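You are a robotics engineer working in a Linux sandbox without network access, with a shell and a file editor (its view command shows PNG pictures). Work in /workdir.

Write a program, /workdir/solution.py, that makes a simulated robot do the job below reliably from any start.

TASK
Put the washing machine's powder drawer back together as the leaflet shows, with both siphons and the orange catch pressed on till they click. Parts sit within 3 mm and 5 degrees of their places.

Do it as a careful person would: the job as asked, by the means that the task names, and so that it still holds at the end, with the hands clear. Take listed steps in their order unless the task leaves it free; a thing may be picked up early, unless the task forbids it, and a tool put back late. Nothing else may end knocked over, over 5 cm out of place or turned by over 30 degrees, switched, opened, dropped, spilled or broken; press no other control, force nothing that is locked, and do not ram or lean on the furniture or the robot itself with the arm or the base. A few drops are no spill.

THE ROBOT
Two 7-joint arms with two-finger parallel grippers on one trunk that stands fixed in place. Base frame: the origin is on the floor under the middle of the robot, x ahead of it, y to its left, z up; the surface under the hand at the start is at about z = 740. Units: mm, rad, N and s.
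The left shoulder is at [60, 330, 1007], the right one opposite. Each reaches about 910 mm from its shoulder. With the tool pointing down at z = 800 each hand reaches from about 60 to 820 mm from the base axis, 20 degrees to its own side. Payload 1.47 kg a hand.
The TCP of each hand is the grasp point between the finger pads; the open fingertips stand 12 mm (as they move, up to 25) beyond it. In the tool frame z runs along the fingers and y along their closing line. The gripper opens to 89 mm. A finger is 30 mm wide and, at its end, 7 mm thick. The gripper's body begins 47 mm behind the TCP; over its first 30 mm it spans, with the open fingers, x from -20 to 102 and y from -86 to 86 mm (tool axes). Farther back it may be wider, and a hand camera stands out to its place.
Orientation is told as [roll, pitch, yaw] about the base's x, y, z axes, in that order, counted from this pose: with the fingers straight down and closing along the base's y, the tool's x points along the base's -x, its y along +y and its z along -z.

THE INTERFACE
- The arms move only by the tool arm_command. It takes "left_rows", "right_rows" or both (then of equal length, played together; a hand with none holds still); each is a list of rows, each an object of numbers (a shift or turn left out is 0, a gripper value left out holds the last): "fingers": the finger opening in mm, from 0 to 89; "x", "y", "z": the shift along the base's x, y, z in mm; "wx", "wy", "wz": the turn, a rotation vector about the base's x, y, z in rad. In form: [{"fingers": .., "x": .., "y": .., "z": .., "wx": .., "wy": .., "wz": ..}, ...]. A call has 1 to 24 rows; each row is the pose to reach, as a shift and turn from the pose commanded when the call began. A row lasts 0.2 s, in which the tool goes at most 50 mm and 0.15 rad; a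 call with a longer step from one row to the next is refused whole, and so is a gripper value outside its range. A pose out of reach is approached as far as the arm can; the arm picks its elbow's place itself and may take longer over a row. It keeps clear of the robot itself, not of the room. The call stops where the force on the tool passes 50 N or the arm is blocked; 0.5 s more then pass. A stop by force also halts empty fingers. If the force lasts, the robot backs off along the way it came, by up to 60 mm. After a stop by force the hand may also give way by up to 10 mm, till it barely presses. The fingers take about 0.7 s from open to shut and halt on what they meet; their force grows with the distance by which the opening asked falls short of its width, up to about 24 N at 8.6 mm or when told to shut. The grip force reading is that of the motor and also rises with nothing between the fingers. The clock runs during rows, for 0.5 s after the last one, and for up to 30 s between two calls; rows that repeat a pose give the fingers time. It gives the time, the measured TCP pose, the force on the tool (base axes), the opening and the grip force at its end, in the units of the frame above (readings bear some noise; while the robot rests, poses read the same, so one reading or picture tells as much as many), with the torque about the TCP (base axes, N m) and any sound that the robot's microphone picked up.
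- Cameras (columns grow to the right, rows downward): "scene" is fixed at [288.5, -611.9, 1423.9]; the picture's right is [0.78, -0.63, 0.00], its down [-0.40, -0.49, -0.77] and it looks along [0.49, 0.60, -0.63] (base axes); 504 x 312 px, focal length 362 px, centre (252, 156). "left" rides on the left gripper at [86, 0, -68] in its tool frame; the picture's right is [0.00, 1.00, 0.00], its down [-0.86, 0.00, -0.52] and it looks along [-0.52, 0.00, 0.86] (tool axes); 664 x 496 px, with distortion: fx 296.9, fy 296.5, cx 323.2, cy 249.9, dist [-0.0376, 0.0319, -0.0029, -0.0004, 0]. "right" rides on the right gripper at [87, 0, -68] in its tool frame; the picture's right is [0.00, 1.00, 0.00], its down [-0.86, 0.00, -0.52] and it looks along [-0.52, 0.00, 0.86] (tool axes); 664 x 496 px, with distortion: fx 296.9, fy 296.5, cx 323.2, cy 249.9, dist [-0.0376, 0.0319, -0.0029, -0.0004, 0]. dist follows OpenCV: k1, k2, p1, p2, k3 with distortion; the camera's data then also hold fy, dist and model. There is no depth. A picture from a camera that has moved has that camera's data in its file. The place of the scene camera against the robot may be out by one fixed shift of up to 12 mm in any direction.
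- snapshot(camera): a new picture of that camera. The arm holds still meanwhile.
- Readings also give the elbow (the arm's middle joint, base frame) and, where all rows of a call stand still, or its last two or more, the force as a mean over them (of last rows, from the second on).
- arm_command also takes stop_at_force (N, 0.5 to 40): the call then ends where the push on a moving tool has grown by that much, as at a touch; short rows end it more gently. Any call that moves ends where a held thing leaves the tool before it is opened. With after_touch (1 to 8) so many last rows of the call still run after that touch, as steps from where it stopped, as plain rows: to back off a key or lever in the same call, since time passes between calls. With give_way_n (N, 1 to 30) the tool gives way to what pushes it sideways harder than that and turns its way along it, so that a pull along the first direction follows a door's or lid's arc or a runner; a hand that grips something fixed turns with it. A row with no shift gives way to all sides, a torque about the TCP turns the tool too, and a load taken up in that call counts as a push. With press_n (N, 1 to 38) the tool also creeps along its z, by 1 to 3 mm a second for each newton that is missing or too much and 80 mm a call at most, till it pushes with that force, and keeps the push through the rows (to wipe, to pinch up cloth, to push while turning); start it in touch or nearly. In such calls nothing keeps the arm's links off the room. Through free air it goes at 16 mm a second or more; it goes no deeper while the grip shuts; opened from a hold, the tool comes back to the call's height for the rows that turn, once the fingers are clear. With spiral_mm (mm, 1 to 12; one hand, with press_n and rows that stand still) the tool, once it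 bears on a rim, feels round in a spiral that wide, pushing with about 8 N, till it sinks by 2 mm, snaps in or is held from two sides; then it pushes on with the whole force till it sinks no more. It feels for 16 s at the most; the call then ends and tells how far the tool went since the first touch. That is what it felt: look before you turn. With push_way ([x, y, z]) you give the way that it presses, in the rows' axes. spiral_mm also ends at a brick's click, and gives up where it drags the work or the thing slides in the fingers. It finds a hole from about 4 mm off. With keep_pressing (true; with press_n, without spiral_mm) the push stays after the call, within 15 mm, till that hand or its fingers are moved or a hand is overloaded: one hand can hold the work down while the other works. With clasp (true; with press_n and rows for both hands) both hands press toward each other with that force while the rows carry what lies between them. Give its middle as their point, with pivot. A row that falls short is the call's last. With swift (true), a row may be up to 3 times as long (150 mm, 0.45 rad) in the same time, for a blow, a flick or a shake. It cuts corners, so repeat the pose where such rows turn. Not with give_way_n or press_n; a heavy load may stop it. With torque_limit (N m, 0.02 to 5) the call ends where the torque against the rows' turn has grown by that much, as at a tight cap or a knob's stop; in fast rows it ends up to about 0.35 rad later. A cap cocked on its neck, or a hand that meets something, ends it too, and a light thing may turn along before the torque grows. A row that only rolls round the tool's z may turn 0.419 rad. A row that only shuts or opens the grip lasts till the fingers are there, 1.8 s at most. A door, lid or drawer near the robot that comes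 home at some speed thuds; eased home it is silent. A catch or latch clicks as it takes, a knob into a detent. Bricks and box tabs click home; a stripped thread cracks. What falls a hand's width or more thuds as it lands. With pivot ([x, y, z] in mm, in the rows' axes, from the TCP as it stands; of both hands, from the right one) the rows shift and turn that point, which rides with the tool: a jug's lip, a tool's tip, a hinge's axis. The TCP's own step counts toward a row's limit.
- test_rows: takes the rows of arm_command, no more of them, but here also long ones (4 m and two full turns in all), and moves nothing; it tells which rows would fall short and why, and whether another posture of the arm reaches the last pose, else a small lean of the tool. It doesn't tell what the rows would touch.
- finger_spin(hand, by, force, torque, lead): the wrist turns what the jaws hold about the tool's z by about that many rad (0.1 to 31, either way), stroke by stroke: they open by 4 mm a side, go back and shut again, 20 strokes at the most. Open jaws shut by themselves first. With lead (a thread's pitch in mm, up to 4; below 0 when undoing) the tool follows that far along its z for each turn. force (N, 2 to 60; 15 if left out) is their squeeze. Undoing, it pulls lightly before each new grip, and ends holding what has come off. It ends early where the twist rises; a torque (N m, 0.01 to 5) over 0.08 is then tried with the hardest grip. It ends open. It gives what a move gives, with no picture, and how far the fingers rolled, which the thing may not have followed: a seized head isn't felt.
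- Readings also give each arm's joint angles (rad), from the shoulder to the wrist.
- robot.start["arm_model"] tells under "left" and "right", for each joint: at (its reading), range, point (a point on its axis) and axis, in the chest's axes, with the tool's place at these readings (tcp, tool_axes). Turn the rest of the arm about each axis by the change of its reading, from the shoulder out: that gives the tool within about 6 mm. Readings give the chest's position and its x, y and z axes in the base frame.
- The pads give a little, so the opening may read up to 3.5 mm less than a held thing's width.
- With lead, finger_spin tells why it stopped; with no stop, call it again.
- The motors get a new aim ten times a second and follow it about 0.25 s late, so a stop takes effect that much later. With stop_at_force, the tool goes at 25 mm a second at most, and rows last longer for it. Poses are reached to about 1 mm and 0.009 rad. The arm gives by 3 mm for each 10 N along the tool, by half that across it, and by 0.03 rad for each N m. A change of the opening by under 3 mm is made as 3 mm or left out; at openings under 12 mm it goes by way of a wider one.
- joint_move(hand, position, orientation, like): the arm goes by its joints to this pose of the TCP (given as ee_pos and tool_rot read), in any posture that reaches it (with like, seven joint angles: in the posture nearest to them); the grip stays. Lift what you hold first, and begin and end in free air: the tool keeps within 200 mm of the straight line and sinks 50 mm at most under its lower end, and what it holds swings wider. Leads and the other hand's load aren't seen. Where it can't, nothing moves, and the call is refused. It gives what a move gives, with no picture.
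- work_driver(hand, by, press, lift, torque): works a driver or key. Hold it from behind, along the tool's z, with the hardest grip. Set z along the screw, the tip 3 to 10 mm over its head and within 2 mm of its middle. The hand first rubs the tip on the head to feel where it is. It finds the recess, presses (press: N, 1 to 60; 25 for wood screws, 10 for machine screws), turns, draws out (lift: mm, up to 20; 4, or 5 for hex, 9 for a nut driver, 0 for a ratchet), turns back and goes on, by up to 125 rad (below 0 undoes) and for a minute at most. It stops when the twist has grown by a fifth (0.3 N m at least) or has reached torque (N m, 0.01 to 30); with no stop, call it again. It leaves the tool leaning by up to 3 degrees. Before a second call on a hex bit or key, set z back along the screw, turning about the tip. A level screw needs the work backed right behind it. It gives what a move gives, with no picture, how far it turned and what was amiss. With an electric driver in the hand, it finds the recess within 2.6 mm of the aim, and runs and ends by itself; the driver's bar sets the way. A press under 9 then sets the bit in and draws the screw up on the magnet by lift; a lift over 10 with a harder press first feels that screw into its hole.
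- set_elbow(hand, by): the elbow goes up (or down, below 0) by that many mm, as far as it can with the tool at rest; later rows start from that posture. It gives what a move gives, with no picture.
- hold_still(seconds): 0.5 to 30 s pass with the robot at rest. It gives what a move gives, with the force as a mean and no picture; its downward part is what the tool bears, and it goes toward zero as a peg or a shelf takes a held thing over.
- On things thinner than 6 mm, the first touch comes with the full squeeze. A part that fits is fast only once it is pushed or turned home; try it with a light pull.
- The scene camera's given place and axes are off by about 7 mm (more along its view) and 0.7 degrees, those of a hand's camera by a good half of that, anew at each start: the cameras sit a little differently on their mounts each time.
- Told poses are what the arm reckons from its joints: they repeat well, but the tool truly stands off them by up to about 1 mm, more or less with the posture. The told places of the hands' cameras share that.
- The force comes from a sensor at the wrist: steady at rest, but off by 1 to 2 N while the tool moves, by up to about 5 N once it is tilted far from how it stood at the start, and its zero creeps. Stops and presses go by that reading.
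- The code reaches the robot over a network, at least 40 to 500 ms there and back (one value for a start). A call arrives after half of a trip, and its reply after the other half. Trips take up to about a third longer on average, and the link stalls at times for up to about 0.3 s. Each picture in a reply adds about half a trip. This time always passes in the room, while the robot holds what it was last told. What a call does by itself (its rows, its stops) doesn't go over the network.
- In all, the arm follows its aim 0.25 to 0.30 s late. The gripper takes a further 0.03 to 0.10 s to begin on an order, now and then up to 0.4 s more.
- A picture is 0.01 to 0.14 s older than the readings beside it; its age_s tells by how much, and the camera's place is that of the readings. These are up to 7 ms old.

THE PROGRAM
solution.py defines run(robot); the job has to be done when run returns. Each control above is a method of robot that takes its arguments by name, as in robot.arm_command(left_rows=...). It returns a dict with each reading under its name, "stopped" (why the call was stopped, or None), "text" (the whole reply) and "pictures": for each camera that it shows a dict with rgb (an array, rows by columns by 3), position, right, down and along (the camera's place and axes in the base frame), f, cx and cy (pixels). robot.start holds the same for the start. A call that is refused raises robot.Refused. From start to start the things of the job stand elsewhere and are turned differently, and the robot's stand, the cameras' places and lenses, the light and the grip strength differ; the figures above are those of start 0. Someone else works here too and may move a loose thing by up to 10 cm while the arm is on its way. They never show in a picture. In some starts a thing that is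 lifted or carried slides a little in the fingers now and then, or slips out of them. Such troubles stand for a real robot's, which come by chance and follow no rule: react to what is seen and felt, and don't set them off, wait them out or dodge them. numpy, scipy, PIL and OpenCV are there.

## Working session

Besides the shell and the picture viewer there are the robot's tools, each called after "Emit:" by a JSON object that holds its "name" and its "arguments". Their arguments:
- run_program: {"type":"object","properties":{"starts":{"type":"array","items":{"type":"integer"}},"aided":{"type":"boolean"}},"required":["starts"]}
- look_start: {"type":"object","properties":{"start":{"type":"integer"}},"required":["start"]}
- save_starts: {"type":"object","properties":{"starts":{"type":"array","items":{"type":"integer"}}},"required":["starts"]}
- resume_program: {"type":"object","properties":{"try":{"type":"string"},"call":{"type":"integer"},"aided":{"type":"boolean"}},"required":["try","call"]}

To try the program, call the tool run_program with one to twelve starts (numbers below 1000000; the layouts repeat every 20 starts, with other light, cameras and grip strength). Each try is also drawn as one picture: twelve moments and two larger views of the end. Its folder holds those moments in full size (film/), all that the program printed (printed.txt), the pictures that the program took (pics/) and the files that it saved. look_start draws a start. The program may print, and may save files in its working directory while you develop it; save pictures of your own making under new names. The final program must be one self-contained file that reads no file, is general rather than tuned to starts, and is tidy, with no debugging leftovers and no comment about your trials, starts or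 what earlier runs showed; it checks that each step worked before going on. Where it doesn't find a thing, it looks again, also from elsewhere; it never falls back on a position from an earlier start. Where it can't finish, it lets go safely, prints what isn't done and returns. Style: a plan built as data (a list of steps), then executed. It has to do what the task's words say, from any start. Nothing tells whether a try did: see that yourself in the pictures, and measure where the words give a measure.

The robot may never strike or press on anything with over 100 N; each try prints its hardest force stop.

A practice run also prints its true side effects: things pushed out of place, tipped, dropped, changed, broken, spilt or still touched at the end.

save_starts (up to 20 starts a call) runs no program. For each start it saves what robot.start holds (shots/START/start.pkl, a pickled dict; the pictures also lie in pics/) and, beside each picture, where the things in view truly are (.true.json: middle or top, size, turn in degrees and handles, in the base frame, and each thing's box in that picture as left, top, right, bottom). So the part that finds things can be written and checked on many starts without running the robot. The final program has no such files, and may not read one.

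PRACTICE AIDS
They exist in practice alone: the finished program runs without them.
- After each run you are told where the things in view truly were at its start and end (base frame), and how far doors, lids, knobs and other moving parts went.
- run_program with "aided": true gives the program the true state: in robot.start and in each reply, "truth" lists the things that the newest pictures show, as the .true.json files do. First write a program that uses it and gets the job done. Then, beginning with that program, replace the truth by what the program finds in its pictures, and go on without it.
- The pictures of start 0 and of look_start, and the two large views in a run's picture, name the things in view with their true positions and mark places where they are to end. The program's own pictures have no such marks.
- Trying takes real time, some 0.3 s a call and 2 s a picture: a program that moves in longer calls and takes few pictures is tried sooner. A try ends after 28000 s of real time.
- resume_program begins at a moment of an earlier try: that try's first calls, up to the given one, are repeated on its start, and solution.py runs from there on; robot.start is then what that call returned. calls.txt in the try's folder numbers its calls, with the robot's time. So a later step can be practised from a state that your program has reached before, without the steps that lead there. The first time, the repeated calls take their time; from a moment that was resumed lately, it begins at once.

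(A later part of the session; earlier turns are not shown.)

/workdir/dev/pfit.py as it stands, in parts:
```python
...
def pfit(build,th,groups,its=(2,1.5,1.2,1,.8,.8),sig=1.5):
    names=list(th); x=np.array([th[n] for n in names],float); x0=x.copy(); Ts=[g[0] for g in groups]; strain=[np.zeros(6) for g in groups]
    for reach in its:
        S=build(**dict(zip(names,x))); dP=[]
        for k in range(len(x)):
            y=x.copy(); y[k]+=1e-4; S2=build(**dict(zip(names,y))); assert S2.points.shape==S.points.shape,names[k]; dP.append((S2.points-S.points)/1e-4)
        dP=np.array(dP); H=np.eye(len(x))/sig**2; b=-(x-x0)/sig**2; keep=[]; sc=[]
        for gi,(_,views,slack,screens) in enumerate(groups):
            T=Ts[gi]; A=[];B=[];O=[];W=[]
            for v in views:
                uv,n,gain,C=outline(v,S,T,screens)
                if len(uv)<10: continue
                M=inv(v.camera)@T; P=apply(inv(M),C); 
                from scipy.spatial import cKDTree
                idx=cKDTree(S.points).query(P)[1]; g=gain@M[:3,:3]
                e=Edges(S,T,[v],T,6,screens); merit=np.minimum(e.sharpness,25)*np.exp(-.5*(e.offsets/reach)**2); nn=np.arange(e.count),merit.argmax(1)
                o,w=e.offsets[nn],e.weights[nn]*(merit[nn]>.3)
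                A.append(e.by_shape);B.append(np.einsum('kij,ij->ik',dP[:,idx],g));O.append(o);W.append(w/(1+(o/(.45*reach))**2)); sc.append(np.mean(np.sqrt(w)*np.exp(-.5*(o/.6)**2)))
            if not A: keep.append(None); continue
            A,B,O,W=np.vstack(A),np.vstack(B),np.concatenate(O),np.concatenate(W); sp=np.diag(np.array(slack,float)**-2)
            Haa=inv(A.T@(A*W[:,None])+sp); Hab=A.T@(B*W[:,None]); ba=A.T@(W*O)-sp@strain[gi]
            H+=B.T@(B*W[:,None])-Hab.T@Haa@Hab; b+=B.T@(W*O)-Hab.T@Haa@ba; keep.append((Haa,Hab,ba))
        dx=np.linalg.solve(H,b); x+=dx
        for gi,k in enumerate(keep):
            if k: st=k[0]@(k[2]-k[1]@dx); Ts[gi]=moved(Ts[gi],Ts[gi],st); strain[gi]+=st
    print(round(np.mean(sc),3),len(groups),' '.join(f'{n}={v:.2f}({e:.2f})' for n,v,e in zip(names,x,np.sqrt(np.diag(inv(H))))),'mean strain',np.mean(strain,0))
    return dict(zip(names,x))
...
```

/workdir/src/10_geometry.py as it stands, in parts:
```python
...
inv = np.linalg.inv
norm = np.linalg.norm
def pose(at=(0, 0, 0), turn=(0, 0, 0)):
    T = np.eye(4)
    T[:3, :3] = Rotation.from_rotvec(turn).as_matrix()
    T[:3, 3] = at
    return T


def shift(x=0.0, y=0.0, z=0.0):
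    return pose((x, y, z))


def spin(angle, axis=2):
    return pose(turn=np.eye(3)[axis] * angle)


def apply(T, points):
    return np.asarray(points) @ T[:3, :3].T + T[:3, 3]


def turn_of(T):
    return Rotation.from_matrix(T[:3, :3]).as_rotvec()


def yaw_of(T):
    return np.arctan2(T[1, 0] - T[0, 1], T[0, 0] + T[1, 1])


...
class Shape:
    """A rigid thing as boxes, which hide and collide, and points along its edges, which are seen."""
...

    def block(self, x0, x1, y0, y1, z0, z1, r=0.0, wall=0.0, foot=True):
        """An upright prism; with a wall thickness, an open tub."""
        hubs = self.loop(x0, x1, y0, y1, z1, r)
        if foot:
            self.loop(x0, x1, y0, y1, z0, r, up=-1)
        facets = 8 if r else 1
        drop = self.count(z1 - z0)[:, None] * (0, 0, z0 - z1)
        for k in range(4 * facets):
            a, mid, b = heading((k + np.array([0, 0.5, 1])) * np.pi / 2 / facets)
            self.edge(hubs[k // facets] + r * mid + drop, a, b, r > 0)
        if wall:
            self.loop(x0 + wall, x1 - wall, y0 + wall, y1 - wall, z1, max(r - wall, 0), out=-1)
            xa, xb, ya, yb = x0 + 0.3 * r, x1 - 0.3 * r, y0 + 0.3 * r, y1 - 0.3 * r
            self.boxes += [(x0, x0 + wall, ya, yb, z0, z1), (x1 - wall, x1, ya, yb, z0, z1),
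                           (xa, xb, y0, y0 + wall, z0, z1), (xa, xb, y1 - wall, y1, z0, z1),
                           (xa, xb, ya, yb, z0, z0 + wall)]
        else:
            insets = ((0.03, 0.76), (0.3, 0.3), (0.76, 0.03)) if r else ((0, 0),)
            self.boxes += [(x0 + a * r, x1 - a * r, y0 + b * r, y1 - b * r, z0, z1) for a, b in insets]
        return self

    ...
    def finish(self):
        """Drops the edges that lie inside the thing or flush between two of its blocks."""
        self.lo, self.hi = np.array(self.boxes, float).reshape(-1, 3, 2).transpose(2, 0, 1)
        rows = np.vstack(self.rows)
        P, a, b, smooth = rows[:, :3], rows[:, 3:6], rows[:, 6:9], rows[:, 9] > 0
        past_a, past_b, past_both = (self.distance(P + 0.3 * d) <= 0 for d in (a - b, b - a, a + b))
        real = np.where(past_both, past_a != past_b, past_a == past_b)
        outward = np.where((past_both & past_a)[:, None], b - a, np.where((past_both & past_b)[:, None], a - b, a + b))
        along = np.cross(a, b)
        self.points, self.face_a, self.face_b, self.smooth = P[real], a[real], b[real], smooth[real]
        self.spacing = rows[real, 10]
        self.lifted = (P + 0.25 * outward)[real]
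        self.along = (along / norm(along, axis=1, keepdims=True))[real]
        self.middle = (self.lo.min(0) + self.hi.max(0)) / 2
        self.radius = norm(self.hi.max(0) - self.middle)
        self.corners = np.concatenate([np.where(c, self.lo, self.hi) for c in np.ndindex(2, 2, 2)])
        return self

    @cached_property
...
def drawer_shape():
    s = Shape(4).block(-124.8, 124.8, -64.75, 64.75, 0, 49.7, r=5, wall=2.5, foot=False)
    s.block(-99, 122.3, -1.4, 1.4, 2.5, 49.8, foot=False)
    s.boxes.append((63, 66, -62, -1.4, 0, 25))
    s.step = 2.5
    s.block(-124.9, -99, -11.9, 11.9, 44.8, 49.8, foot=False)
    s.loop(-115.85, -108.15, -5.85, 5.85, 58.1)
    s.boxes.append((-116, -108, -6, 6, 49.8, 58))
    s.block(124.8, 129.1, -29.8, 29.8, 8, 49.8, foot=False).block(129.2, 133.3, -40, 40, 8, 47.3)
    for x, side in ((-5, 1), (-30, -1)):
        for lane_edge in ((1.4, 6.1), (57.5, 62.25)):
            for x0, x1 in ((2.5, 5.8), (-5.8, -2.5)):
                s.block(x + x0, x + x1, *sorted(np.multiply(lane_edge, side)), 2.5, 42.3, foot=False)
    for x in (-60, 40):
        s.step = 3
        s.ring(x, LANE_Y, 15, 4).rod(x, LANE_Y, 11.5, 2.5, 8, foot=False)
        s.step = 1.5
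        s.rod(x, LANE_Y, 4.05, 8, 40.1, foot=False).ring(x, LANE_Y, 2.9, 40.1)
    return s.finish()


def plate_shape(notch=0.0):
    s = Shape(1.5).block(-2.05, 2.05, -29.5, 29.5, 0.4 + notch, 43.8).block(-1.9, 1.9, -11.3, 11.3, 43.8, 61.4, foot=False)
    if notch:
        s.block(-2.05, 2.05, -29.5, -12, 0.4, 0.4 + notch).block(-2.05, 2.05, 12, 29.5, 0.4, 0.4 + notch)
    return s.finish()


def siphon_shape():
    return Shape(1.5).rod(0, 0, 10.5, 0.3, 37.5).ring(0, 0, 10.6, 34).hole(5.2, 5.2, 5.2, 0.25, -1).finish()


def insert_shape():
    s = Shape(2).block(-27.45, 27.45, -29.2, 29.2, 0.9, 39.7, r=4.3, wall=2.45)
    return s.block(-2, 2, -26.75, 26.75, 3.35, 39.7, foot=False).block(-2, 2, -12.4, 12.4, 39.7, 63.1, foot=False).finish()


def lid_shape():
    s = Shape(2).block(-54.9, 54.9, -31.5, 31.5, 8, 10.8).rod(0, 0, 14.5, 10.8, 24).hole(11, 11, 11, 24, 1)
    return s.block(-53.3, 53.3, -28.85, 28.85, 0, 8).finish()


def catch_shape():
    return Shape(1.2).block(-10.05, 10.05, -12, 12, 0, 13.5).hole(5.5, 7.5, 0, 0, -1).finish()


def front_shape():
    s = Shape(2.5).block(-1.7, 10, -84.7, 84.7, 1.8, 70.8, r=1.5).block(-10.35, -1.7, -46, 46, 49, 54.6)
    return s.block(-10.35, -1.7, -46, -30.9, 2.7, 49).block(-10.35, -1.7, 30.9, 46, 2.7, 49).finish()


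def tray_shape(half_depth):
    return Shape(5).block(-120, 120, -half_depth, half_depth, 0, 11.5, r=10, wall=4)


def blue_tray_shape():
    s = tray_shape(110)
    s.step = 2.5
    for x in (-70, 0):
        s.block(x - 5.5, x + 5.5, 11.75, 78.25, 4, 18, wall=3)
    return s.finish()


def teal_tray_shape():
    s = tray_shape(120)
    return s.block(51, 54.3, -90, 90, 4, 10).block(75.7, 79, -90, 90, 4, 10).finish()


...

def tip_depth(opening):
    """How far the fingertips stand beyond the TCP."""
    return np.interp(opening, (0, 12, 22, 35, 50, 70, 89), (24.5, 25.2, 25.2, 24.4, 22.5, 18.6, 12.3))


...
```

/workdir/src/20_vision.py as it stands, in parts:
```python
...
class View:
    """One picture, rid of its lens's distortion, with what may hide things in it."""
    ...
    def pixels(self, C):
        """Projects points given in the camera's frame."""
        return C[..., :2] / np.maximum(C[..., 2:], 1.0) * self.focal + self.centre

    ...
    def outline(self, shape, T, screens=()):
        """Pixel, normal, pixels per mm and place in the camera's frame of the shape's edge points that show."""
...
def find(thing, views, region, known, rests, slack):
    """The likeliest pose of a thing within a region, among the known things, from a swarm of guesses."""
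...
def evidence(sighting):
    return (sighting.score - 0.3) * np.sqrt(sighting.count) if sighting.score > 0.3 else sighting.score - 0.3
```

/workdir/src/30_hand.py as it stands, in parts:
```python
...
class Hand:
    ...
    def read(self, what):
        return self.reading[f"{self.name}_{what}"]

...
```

```bash
cd /workdir && cat > src/40_parts.py <<'E'
# ---------------------------------------------------------------- the things on the table

HALF_TURNS = (0.0, np.pi)
QUARTER_TURNS = tuple(np.arange(4) * np.pi / 2)
ANY_TURN = tuple(np.arange(24) * np.pi / 12)


@dataclass(eq=False)
class Thing:
    name: str
    shape: Shape
    colour: str
    alike: tuple = HALF_TURNS  # turns about z that leave it looking the same
    T: np.ndarray = None       # its pose in the base frame, once found

    @cached_property
    def twins(self):
        return np.array([spin(angle) for angle in self.alike])

    def apart(self, T, other):
        """How far any corner is from its place in the other pose."""
        M, corners = inv(other) @ T @ self.twins, self.shape.bounds
        return norm(corners @ M[:, :3, :3].transpose(0, 2, 1) + M[:, None, :3, 3] - corners, axis=2).max(1).min()

    @cached_property
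    def mistaken_for(self):
        """The turns about its middle that leave its outer size much the same."""
        size, middle, flips = np.ptp(self.shape.bounds, axis=0), shift(*self.shape.middle), [np.eye(4)]
        for turn in Rotation.create_group("O").as_rotvec():
            flip = middle @ pose(turn=turn) @ inv(middle)
            if np.allclose(np.abs(flip[:3, :3]) @ size, size, rtol=0.22) and all(self.apart(flip, f) > 1 for f in flips):
                flips.append(flip)
        return flips[1:]


def make_things():
    siphon = siphon_shape()
    return [Thing("powder drawer", drawer_shape(), "grey", (0.0,)), Thing("blue parts tray", blue_tray_shape(), "pale blue", (0.0,)),
            Thing("teal parts tray", teal_tray_shape(), "teal", (0.0,)),
            Thing("lane divider", plate_shape(), "grey"), Thing("liquid gate", plate_shape(7.2), "blue"),
            Thing("softener siphon", siphon, "blue", ANY_TURN), Thing("bleach siphon", siphon, "green", ANY_TURN),
            Thing("dosing insert", insert_shape(), "green"), Thing("softener lid", lid_shape(), "purple"),
            Thing("release catch", catch_shape(), "orange"), Thing("drawer front", front_shape(), "grey", (0.0,))]
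E
python3 - <<'E'
import re
p='/workdir/src/10_geometry.py'; s=open(p).read()
s=s.replace("""        self.corners = np.concatenate([np.where(c, self.lo, self.hi) for c in np.ndindex(2, 2, 2)])
""","""        self.corners = np.concatenate([np.where(c, self.lo, self.hi) for c in np.ndindex(2, 2, 2)])
        self.bounds = np.array([np.where(c, self.lo.min(0), self.hi.max(0)) for c in np.ndindex(2, 2, 2)])
""")
open(p,'w').write(s)
E
cat > dev/lib.py <<'E'
import pickle,sys,numpy as np,cv2,types,time,glob,json
src=''.join(open(f).read() for f in sorted(glob.glob('/workdir/src/[1-4]*.py')))
exec(src)
np.set_printoptions(suppress=True,precision=2,linewidth=160)
def fmt(T): return f"{T[:3,3].round(2)} {np.degrees(turn_of(T)).round(2)}"
def load(run): return pickle.load(open(f'/workdir/runs/{run}/out.pkl','rb'))
def view_of(l,mount=None):
    v=View(l['pic'],types.SimpleNamespace(mount_error=l['mount_error'] if mount is None else mount,name=l['hand']) if l['hand'] else None)
    v.screens=[(s[0],types.SimpleNamespace(lo=s[1],hi=s[2])) for s in l['screens']]; v.tool=l['tool']; return v
def truth_of(l,name):
    r=next((t for t in l['truth'] if t['name']==name),None)
    if r is None: return None
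    T=shift(*r['centre'][:2],r['foot_top_z'][0])@spin(np.radians(r['yaw']))
    return T@shift(-4.15) if name=='powder drawer' else T
def overlay(v,items,scale=2,crop=None,gain=1):
    im=cv2.resize(np.clip(v.image*float(gain),0,255).astype(np.uint8),None,fx=scale,fy=scale,interpolation=cv2.INTER_CUBIC); allp=[]
    for shape,T,col,screens in items:
        uv=(v.outline(shape,T,screens)[0]+.5)*scale-.5; allp.append(uv)
        for p in uv: cv2.circle(im,(int(p[0]*16),int(p[1]*16)),10,col,-1,cv2.LINE_AA,4)
    if crop=='auto':
        P=np.vstack(allp); a=np.maximum(P.min(0)-20,0).astype(int); b=(P.max(0)+20).astype(int); im=im[a[1]:b[1],a[0]:b[0]]
    elif crop: im=im[crop[1]*scale:crop[3]*scale,crop[0]*scale:crop[2]*scale]
    return im
def sheet(ims,path,cols=2):
    h=max(i.shape[0] for i in ims); w=max(i.shape[1] for i in ims); W=np.zeros((h*((len(ims)+cols-1)//cols),w*cols,3),np.uint8)
    for k,i in enumerate(ims): W[k//cols*h:k//cols*h+i.shape[0],k%cols*w:k%cols*w+i.shape[1]]=i
    cv2.imwrite(path,W[...,::-1])
def zoom(v,c,r,n=300,items=(),gamma=.7):
    C=apply(inv(v.camera),[c]); u=v.pixels(C)[0]; s=r*v.focal/C[0,2]; k=n/(2*s)
    im=cv2.warpAffine(v.image,np.array([[k,0,n/2-k*u[0]],[0,k,n/2-k*u[1]]]),(n,n),flags=cv2.INTER_CUBIC).clip(0,255); im=(255*(im/255.)**gamma).astype(np.uint8)
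    for shape,T,col in items:
        for p in (v.outline(shape,T)[0]-u)*k+n/2: cv2.circle(im,(int(p[0]*16),int(p[1]*16)),10,col,-1,cv2.LINE_AA,4)
    return im
OLD=['010_start2','010_start3','010_start4','011_start20','011_start21','011_start25','011_start26','011_start27','011_start28','011_start29','011_start30']
E
cat > dev/t1.py <<'E'
exec(open('/workdir/dev/lib.py').read())
things=make_things()
for run in OLD[int(sys.argv[1])::2]:
    L=load(run); ls=[l for l in L if l['tag']=='survey']; vs=[view_of(l) for l in ls]; known=[]; out=[]
    for t in things:
        t0=time.time(); z=740 if t.shape.radius>110 else 744; tr=next((T for T in (truth_of(l,t.name) for l in ls) if T is not None),None)
        best=None
        for pair in(vs[:2],vs[2:]):
            s=find(t,pair,((350,-650,z),(900,650,z+t.shape.hi[:,2].max())),known,[shift(z=z)],(8,8,4,.01,.01,.2))
            if best is None or evidence(s)>evidence(best): best=s
        known.append((best.T,t.shape))
        out.append(f"{t.name[:6]}{t.name[-3:]} {best.score:.2f}/{best.count} "+(f"{t.apart(best.T,tr):.0f}" if tr is not None else str(best.T[:2,3].round())+str(round(np.degrees(yaw_of(best.T)))))+f" {time.time()-t0:.0f}s")
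    print(run,' | '.join(out),flush=True)
E
export OMP_NUM_THREADS=1 OPENBLAS_NUM_THREADS=1; (timeout 550 python3 dev/t1.py 0 > /tmp/a0 2>&1 &  timeout 550 python3 dev/t1.py 1 >/tmp/a1 2>&1; wait); cat /tmp/a0 /tmp/a1
```

```text
010_start2 powderwer 0.75/2252 12 5s | blue pray 0.62/1196 18 3s | teal pray 0.48/1173 251 4s | lane dder 0.63/507 695 2s | liquidate 0.69/295 7 3s | softenhon 0.80/275 11 2s | bleachhon 0.74/264 13 2s | dosingert 0.74/673 13 3s | softenlid 0.80/699 13 2s | releastch 0.87/288 9 2s | draweront 0.83/815 15 3s
010_start4 powderwer 0.76/1959 9 5s | blue pray 0.58/1382 19 3s | teal pray 0.51/1289 245 4s | lane dder 0.74/193 220 2s | liquidate 0.65/386 9 2s | softenhon 0.77/165 9 2s | bleachhon 0.77/288 10 2s | dosingert 0.80/677 7 2s | softenlid 0.79/768 8 2s | releastch 0.86/255 8 2s | draweront 0.74/942 9 3s
011_start21 powderwer 0.72/2226 3 5s | blue pray 0.52/1342 6 3s | teal pray 0.49/1288 241 4s | lane dder 0.78/255 473 2s | liquidate 0.64/394 6 2s | softenhon 0.83/179 3 2s | bleachhon 0.79/267 6 2s | dosingert 0.75/679 2 3s | softenlid 0.82/767 3 2s | releastch 0.92/208 2 2s | draweront 0.78/988 2 3s
011_start26 powderwer 0.66/1968 6 5s | blue pray 0.67/1364 13 3s | teal pray 0.54/199 353 3s | lane dder 0.82/143 505 2s | liquidate 0.74/318 6 2s | softenhon 0.74/272 7 2s | bleachhon 0.79/239 5 2s | dosingert 0.63/638 5 3s | softenlid 0.75/753 4 2s | releastch 0.75/288 3 2s | draweront 0.73/814 5 3s
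011_start28 powderwer 0.77/1696 5 5s | blue pray 0.60/1349 13 3s | teal pray 0.51/1071 344 4s | lane dder 0.75/442 204 3s | liquidate 0.74/398 11 2s | softenhon 0.84/123 6 2s | bleachhon 0.75/283 13 2s | dosingert 0.80/614 5 3s | softenlid 0.86/755 6 2s | releastch 0.90/247 12 2s | draweront 0.74/969 6 3s
011_start30 powderwer 0.74/1956 6 5s | blue pray 0.58/1259 8 4s | teal pray 0.52/1159 249 4s | lane dder 0.70/421 356 2s | liquidate 0.27/315 165 3s | softenhon 0.77/207 4 2s | bleachhon 0.83/150 5 2s | dosingert 0.76/668 7 3s | softenlid 0.79/530 7 2s | releastch 0.82/200 4 2s | draweront 0.84/800 8 3s
010_start3 powderwer 0.77/2045 7 6s | blue pray 0.66/1299 12 3s | teal pray 0.63/477 246 4s | lane dder 0.61/247 405 2s | liquidate 0.84/362 6 2s | softenhon 0.65/170 7 2s | bleachhon 0.74/284 6 2s | dosingert 0.64/699 3 2s | softenlid 0.74/666 3 2s | releastch 0.90/248 6 2s | draweront 0.66/571 175 3s
011_start20 powderwer 0.73/1967 7 5s | blue pray 0.64/1062 10 3s | teal pray 0.50/1054 15 4s | lane dder 0.62/255 374 2s | liquidate 0.77/234 6 2s | softenhon 0.60/76 6 2s | bleachhon 0.78/282 5 2s | dosingert 0.73/659 6 3s | softenlid 0.64/525 6 2s | releastch 0.85/288 5 2s | draweront 0.65/858 5 3s
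011_start25 powderwer 0.68/2191 7 5s | blue pray 0.63/1468 12 3s | teal pray 0.51/1220 342 4s | lane dder 0.79/394 6 2s | liquidate 0.82/399 6 2s | softenhon 0.76/265 6 2s | bleachhon 0.79/282 6 2s | dosingert 0.75/623 7 3s | softenlid 0.81/683 7 2s | releastch 0.84/288 5 2s | draweront 0.67/925 6 3s
011_start27 powderwer 0.76/2050 6 5s | blue pray 0.61/1348 16 3s | teal pray 0.49/1238 246 3s | lane dder 0.60/249 386 2s | liquidate 0.68/443 7 2s | softenhon 0.87/169 6 2s | bleachhon 0.77/262 7 2s | dosingert 0.77/678 3 2s | softenlid 0.77/768 4 2s | releastch 0.87/177 5 2s | draweront 0.70/927 6 3s
011_start29 powderwer 0.75/2053 2 5s | blue pray 0.57/1468 13 3s | teal pray 0.51/1240 342 4s | lane dder 0.65/255 557 2s | liquidate 0.78/390 6 2s | softenhon 0.59/239 6 2s | bleachhon 0.73/282 6 2s | dosingert 0.79/602 3 2s | softenlid 0.85/754 3 2s | releastch 0.83/288 4 2s | draweront 0.76/953 3 3s
```

```bash
cd /workdir && cat > dev/t2.py <<'E'
exec(open('/workdir/dev/lib.py').read())
L=load('011_start27'); 
l=next(l for l in L if l['tag']=='see drawer front'); v=view_of(l); print([t for t in l['truth'] if 'tray' in t['name'] or 'parts' not in t['name'] and t['name'] not in ('liquid gate',)][-4:])
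a=overlay(v,[(teal_tray_shape(),truth_of(l,'teal parts tray'),(255,0,0),())],scale=1)
l=next(l for l in L if l['tag']=='see release catch'); v=view_of(l)
b=overlay(v,[(blue_tray_shape(),truth_of(l,'blue parts tray'),(255,0,0),())],scale=1)
l=next(l for l in L if l['tag']=='hover drawer front'); v=view_of(l); c=overlay(v,[],scale=1)
l=L[3]; v=view_of(l); d=overlay(v,[],scale=1)
sheet([a,b,c,d],'/tmp/o.png')
names=set()
for r in OLD:
    for l in load(r):
        for t in l['truth']:
            if t['name'] not in names: names.add(t['name']); print(t)
E
python3 dev/t2.py
```

```text
[{'name': 'blue parts tray', 'centre': [617.0, 275.0, 749.0], 'size': [240.0, 220.0, 18.0], 'yaw': -79.0, 'tilt': 0, 'foot_top_z': [740.0, 758.0]}, {'name': 'yellow t-shirt', 'centre': [883.0, -455.0, 776.0], 'corners': [[782.0, -405.0, 748.0], [931.0, -573.0, 752.0], [983.0, -490.0, 746.0], [812.0, -356.0, 748.0]], 'top_z': 855.0, 'own_corners': [[804.0, -460.0, 745.0], [876.0, -452.0, 745.0], [933.0, -554.0, 745.0], [828.0, -379.0, 745.0]], 'lies_open': 0.21, 'neck': [967.0, -478.0, 749.0]}, {'name': 'small washing tub', 'centre': [880.0, -465.0, 785.0], 'size': [290.0, 220.0, 90.0], 'yaw': -90.0, 'tilt': 0, 'foot_top_z': [740.0, 830.0]}, {'name': 'drawer leaflet', 'centre': [903.0, -88.0, 873.0], 'size': [420.0, 193.0, 265.0], 'yaw': -88.0, 'tilt': 0, 'foot_top_z': [740.0, 1005.0]}]
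{'name': 'powder drawer', 'centre': [619.0, -84.0, 769.0], 'size': [258.0, 130.0, 58.0], 'yaw': -139.0, 'tilt': 0, 'foot_top_z': [740.0, 798.0]}
{'name': 'liquid gate', 'centre': [710.0, 290.0, 775.0], 'size': [4.0, 59.0, 62.0], 'yaw': -90.0, 'tilt': 0, 'foot_top_z': [744.0, 806.0]}
{'name': 'lane divider', 'centre': [710.0, 220.0, 775.0], 'size': [4.0, 59.0, 62.0], 'yaw': -90.0, 'tilt': 0, 'foot_top_z': [744.0, 806.0]}
{'name': 'dosing insert', 'centre': [592.0, -365.0, 776.0], 'size': [55.0, 59.0, 64.0], 'yaw': -95.0, 'tilt': 0, 'foot_top_z': [744.0, 808.0]}
{'name': 'softener lid', 'centre': [695.0, -384.0, 756.0], 'size': [110.0, 63.0, 24.0], 'yaw': -95.0, 'tilt': 0, 'foot_top_z': [744.0, 768.0]}
{'name': 'drawer front', 'centre': [636.0, -479.0, 780.0], 'size': [20.0, 170.0, 72.0], 'yaw': -95.0, 'tilt': 0, 'foot_top_z': [744.0, 816.0]}
{'name': 'softener siphon', 'centre': [710.0, 150.0, 763.0], 'size': [21.0, 21.0, 38.0], 'yaw': -90.0, 'tilt': 0, 'foot_top_z': [744.0, 782.0]}
{'name': 'bleach siphon', 'centre': [610.0, 280.0, 763.0], 'size': [21.0, 21.0, 38.0], 'yaw': -90.0, 'tilt': 0, 'foot_top_z': [744.0, 782.0]}
{'name': 'release catch', 'centre': [579.0, 211.0, 751.0], 'size': [20.0, 24.0, 14.0], 'yaw': 47.0, 'tilt': 0, 'foot_top_z': [744.0, 758.0]}
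{'name': 'blue parts tray', 'centre': [665.0, 220.0, 749.0], 'size': [240.0, 220.0, 18.0], 'yaw': -90.0, 'tilt': 0, 'foot_top_z': [740.0, 758.0]}
{'name': 'teal parts tray', 'centre': [642.0, -414.0, 746.0], 'size': [240.0, 240.0, 12.0], 'yaw': -95.0, 'tilt': 0, 'foot_top_z': [740.0, 752.0]}
{'name': 'drawer leaflet', 'centre': [910.0, -109.0, 873.0], 'size': [420.0, 193.0, 265.0], 'yaw': -97.0, 'tilt': 0, 'foot_top_z': [740.0, 1005.0]}
{'name': 'yellow t-shirt', 'centre': [933.0, -505.0, 776.0], 'corners': [[832.0, -455.0, 748.0], [981.0, -623.0, 752.0], [1033.0, -540.0, 746.0], [862.0, -406.0, 748.0]], 'top_z': 855.0, 'own_corners': [[854.0, -510.0, 745.0], [926.0, -502.0, 745.0], [983.0, -604.0, 745.0], [878.0, -429.0, 745.0]], 'lies_open': 0.21, 'neck': [1018.0, -528.0, 749.0]}
{'name': 'small washing tub', 'centre': [930.0, -515.0, 785.0], 'size': [290.0, 220.0, 90.0], 'yaw': -90.0, 'tilt': 0, 'foot_top_z': [740.0, 830.0]}
```

View /tmp/o.png

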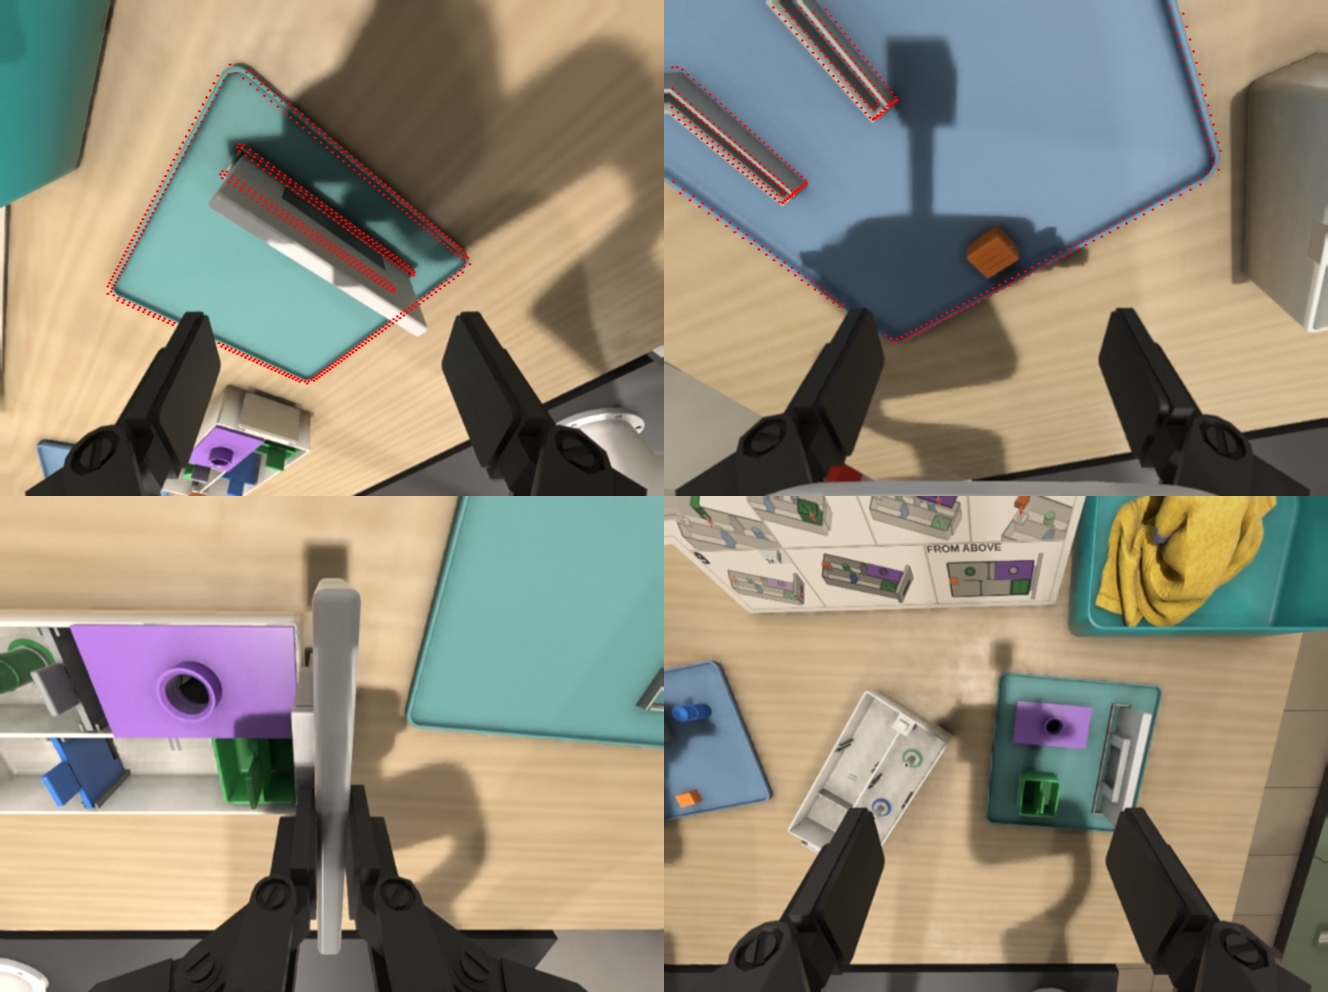

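```bash
cd /workdir && cat > dev/t2.py <<'E'
exec(open('/workdir/dev/lib.py').read())
ims=[]
for run,tags in(('011_start27',('see dosing insert','see softener lid','above softener lid','above drawer front')),('011_start30',('see dosing insert','see softener lid','see drawer front','done drawer front'))):
    L=load(run); T=truth_of(L[3],'teal parts tray')
    for tag in tags:
        l=next(l for l in L if l['tag']==tag); ims.append(zoom(view_of(l),apply(T,(65,0,10)),105,330))
L=load('011_start27'); T=truth_of(L[1],'blue parts tray')
for tag in ('see softener siphon','see bleach siphon','see liquid gate','above softener siphon'):
    l=next(l for l in L if l['tag']==tag); ims.append(zoom(view_of(l),apply(T,(0,45,10)),50,330))
sheet(ims,'/tmp/o.png',4)
E
python3 dev/t2.py
```

```text
(no output)
```

View /tmp/o.png

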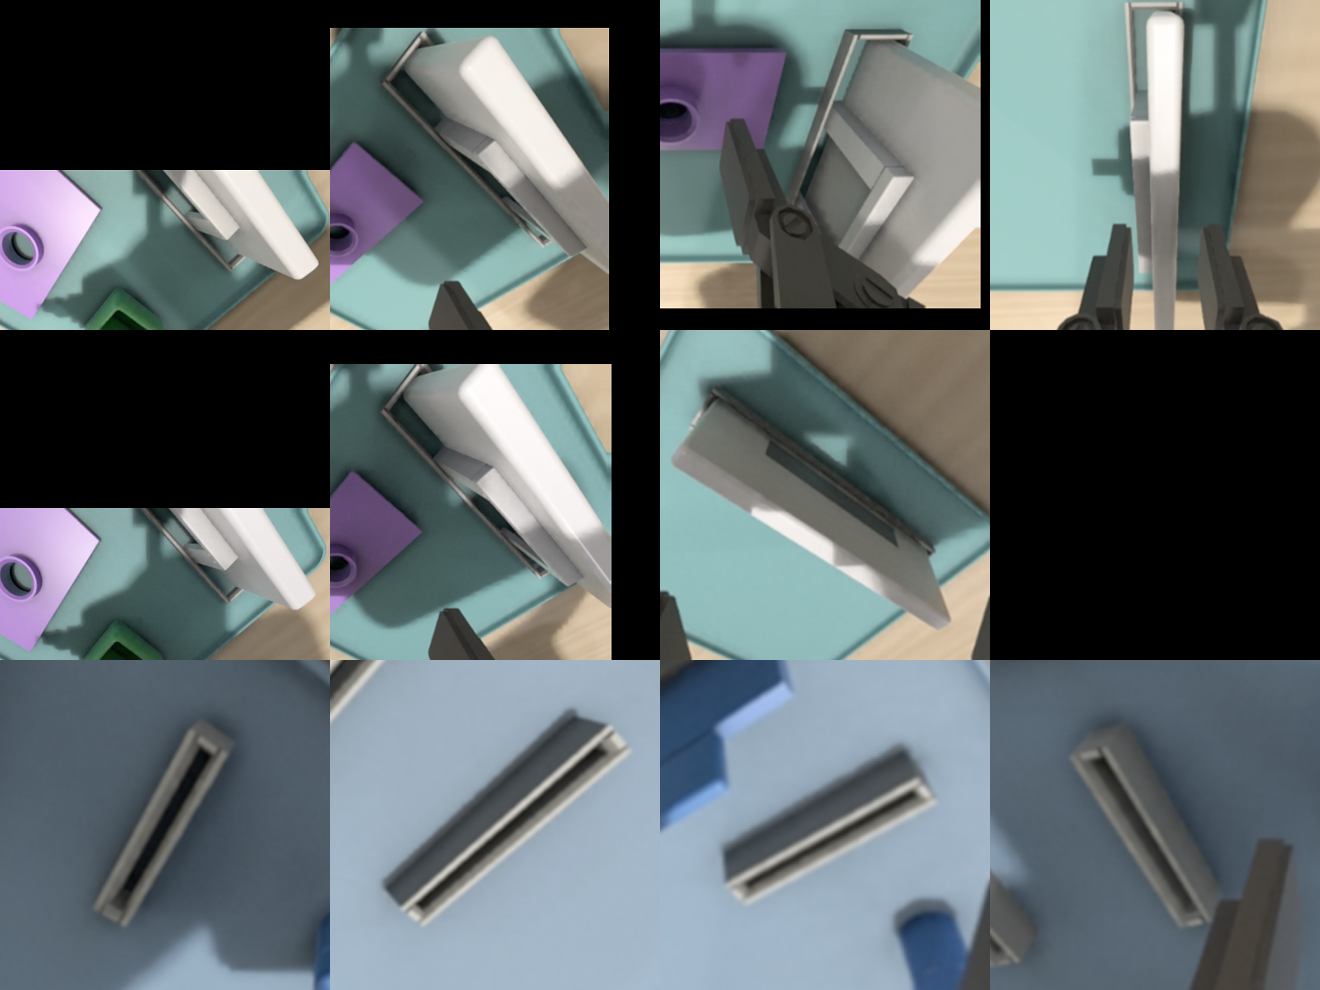

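```bash
cd /workdir && sed -i 's/uv,n,gain,C=outline(v,S,T,screens)/uv,n,gain,C=v.outline(S,T,screens)/; /^RUNS=/,$d' dev/pfit.py && cat > dev/t3.py <<'E'
exec(open('/workdir/dev/pfit.py').read())
things={t.name:t for t in make_things()}
def groups(name,parts):
    G=[]
    for r in('011_start20','011_start25','011_start27','011_start30'):
        L=load(r); T=next(T for T in(truth_of(l,name) for l in L) if T is not None); vs=[]
        for l in L:
            if l['tag'].startswith(('see ','above ')) and l['tag'].split(' ',1)[1] in parts[:-1]+parts[-1:]:
                v=view_of(l); v.screens+=[(truth_of(l,p),things[p].shape) for p in parts if truth_of(l,p) is not None]; vs.append(v)
        G.append((T,vs[:9],(2,2,.3,.001,.001,.02),()))
    return G
def blue(X=120,Y=110,h=11.5,r=10,w=4,hx=5.5,hy=33.25,hz=18,hw=3,cy=45,c0=-70,c1=0):
    s=Shape(5).block(-X,X,-Y,Y,0,h,r=r,wall=w); s.step=2.5
    for x in(c0,c1): s.block(x-hx,x+hx,cy-hy,cy+hy,4,hz,wall=hw)
    return s.finish()
def teal(X=120,Y=120,h=11.5,r=10,w=4,hx=14,hy=89,hz=12,hw=3,c=65):
    s=Shape(5).block(-X,X,-Y,Y,0,h,r=r,wall=w); s.block(c-hx,c+hx,-hy,hy,4,hz,wall=hw)
    return s.finish()
G=groups('blue parts tray',['lane divider','liquid gate','softener siphon','bleach siphon','release catch'])
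pfit(blue,dict(X=120.1,Y=110.1,h=11.5,r=10.1,w=4.1,hx=5.5,hy=33.25,hz=18,hw=3,cy=45,c0=-70,c1=0),G,its=(3,2,2,1.5,1.2,1,.8))
G=groups('teal parts tray',['dosing insert','softener lid','drawer front'])
pfit(teal,dict(X=120.1,Y=120.1,h=11.5,r=10.1,w=4.1,hx=14,hy=89,hz=12,hw=3,c=65),G,its=(3,2,2,1.5,1.2,1,.8))
E
python3 dev/t3.py
```

```text
0.637 4 X=119.78(0.02) Y=109.79(0.02) h=10.55(0.06) r=12.31(0.19) w=2.32(0.02) hx=5.52(0.01) hy=33.20(0.02) hz=18.04(0.05) hw=1.96(0.02) cy=44.91(0.03) c0=-70.08(0.03) c1=-0.06(0.03) mean strain [-0.27  0.31  0.27 -0.    0.    0.  ]
0.635 4 X=120.08(0.03) Y=119.94(0.04) h=9.59(0.09) r=12.03(0.26) w=2.39(0.03) hx=13.84(0.03) hy=88.89(0.05) hz=11.71(0.09) hw=1.83(0.04) c=65.00(0.04) mean strain [ 0.13 -0.24 -0.3  -0.   -0.   -0.  ]
```

```bash
cd /workdir && python3 - <<'E'
p='/workdir/src/10_geometry.py'; s=open(p).read()
s=s.replace('''    def block(self, x0, x1, y0, y1, z0, z1, r=0.0, wall=0.0, foot=True):
        """An upright prism; with a wall thickness, an open tub."""''','''    def block(self, x0, x1, y0, y1, z0, z1, r=0.0, wall=0.0, floor=0.0, foot=True):
        """An upright prism; with a wall thickness, a frame; with a floor too, an open tub."""''')
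s=s.replace('''                           (xa, xb, y0, y0 + wall, z0, z1), (xa, xb, y1 - wall, y1, z0, z1),
                           (xa, xb, ya, yb, z0, z0 + wall)]
''','''                           (xa, xb, y0, y0 + wall, z0, z1), (xa, xb, y1 - wall, y1, z0, z1)]
            self.boxes += [(xa, xb, ya, yb, z0, z0 + floor)] if floor else []
''')
s=s.replace("r=5, wall=2.5, foot=False)","r=5, wall=2.5, floor=2.5, foot=False)").replace("r=4.3, wall=2.45)","r=4.3, wall=2.45, floor=2.45)")
a=s.index("def tray_shape"); b=s.index("def tip_depth")
s=s[:a]+'''def tray_shape(half_depth, holders):
    s = Shape(5).block(-120, 120, -half_depth, half_depth, 0, 11, r=12, wall=2.7, floor=4)
    s.step = 2.5
    for x, y, half_x, half_y, top in holders:
        s.block(x - half_x, x + half_x, y - half_y, y + half_y, 4, top, wall=2)
    return s.finish()


def leaflet_shape():
    return Shape(8).block(-210, 210, 0, 3, 0, 297).finish()


def tub_shape():
    s = Shape(6).block(-145, 145, -110, 110, 0, 90, r=30, wall=4, floor=4)
    return s.finish()


'''+s[b:]
open(p,'w').write(s)
p='/workdir/src/40_parts.py'; s=open(p).read()
s=s.replace("blue_tray_shape()","tray_shape(110, [(x, 45, 5.5, 33.2, 18) for x in (-70, 0)])").replace("teal_tray_shape()","tray_shape(120, [(65, 0, 13.85, 88.9, 12)])")
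open(p,'w').write(s)
E
cat > dev/t4.py <<'E'
exec(open('/workdir/dev/lib.py').read())
leaf=Thing('drawer leaflet',leaflet_shape(),'grey',(0.,)); tub=Thing('small washing tub',tub_shape(),'teal'); REST=spin(-np.radians(27),0)
ims=[]
for run in OLD[int(sys.argv[1])::2]:
    L=load(run); ls=[l for l in L if l['tag']=='survey']; vs=[view_of(l) for l in ls]; out=[]
    scene=View(pickle.load(open(f'shots/{int(run.split("start")[1])%20}/start.pkl','rb'))['pictures']['scene'])
    for t,rest,off in((leaf,shift(z=740)@REST,shift(0,-96.5)@REST),(tub,shift(z=740),np.eye(4))):
        tr=next((T for T in (truth_of(l,t.name) for l in L) if T is not None),None)@off
        for name,views in(('scene',[scene]),('all',vs+[scene])):
            t0=time.time(); s=find(t,views,((250,-750,740),(1100,750,740+t.shape.hi[:,2].max())),[],[rest],(10,10,4,.015,.015,.1))
            out.append(f"{t.name[-3:]} {name} {s.score:.2f}/{s.count} {t.apart(s.T,tr):.0f} {time.time()-t0:.0f}s")
    print(run,' | '.join(out),flush=True)
E
export OMP_NUM_THREADS=1 OPENBLAS_NUM_THREADS=1; (timeout 550 python3 dev/t4.py 0 > /tmp/a0 2>&1 &  timeout 550 python3 dev/t4.py 1 >/tmp/a1 2>&1; wait); cat /tmp/a0 /tmp/a1
```

```text
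010_start2 let scene 0.91/273 27 1s | let all 0.59/436 17 3s | tub scene 0.54/374 63 1s | tub all 0.47/497 48 2s
010_start4 let scene 0.93/219 20 1s | let all 0.53/387 438 3s | tub scene 0.82/228 45 1s | tub all 0.62/410 13 2s
011_start21 let scene 0.93/273 26 1s | let all 0.69/474 33 3s | tub scene 0.63/375 31 1s | tub all 0.42/553 17 2s
011_start26 let scene 0.93/235 26 1s | let all 0.61/418 41 3s | tub scene 0.67/324 12 1s | tub all 0.54/494 31 2s
011_start28 let scene 0.81/273 31 1s | let all 0.56/758 24 3s | tub scene 0.74/336 22 1s | tub all 0.49/881 10 3s
011_start30 let scene 0.89/219 21 1s | let all 0.72/396 17 3s | tub scene 0.76/251 34 1s | tub all 0.62/265 58 2s
010_start3 let scene 0.80/273 59 1s | let all 0.61/433 82 3s | tub scene 0.75/360 27 1s | tub all 0.45/519 21 3s
011_start20 let scene 0.88/219 28 1s | let all 0.44/509 384 3s | tub scene 0.73/330 10 1s | tub all 0.59/481 16 3s
011_start25 let scene 0.75/273 17 1s | let all 0.67/485 19 3s | tub scene 0.67/376 20 1s | tub all 0.43/1249 518 3s
011_start27 let scene 0.89/273 19 1s | let all 0.79/439 9 3s | tub scene 0.73/374 52 1s | tub all 0.56/576 9 3s
011_start29 let scene 0.92/273 31 1s | let all 0.66/437 34 3s | tub scene 0.76/375 47 1s | tub all 0.60/575 44 3s
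```

```bash
cd /workdir && cat > dev/t2.py <<'E'
exec(open('/workdir/dev/lib.py').read())
REST=spin(-np.radians(27),0); ims=[]
for run,k in(('011_start28',1),('011_start27',3)):
    L=load(run); g=lambda n: next((T for T in (truth_of(l,n) for l in L) if T is not None),None)
    items=[(tub_shape(),g('small washing tub'),(255,0,0),()),(leaflet_shape(),g('drawer leaflet')@shift(0,-96.5)@REST,(255,0,255),())]
    me=[l for l in L if l['hand']==L[k]['hand']][-1]['mount_error']
    ims.append(overlay(view_of(L[k],me),items,scale=1))
    scene=View(pickle.load(open(f'shots/{int(run.split("start")[1])%20}/start.pkl','rb'))['pictures']['scene'])
    ims.append(overlay(scene,items,scale=1))
sheet(ims,'/tmp/o.png',2)
E
python3 dev/t2.py
```

```text
(no output)
```

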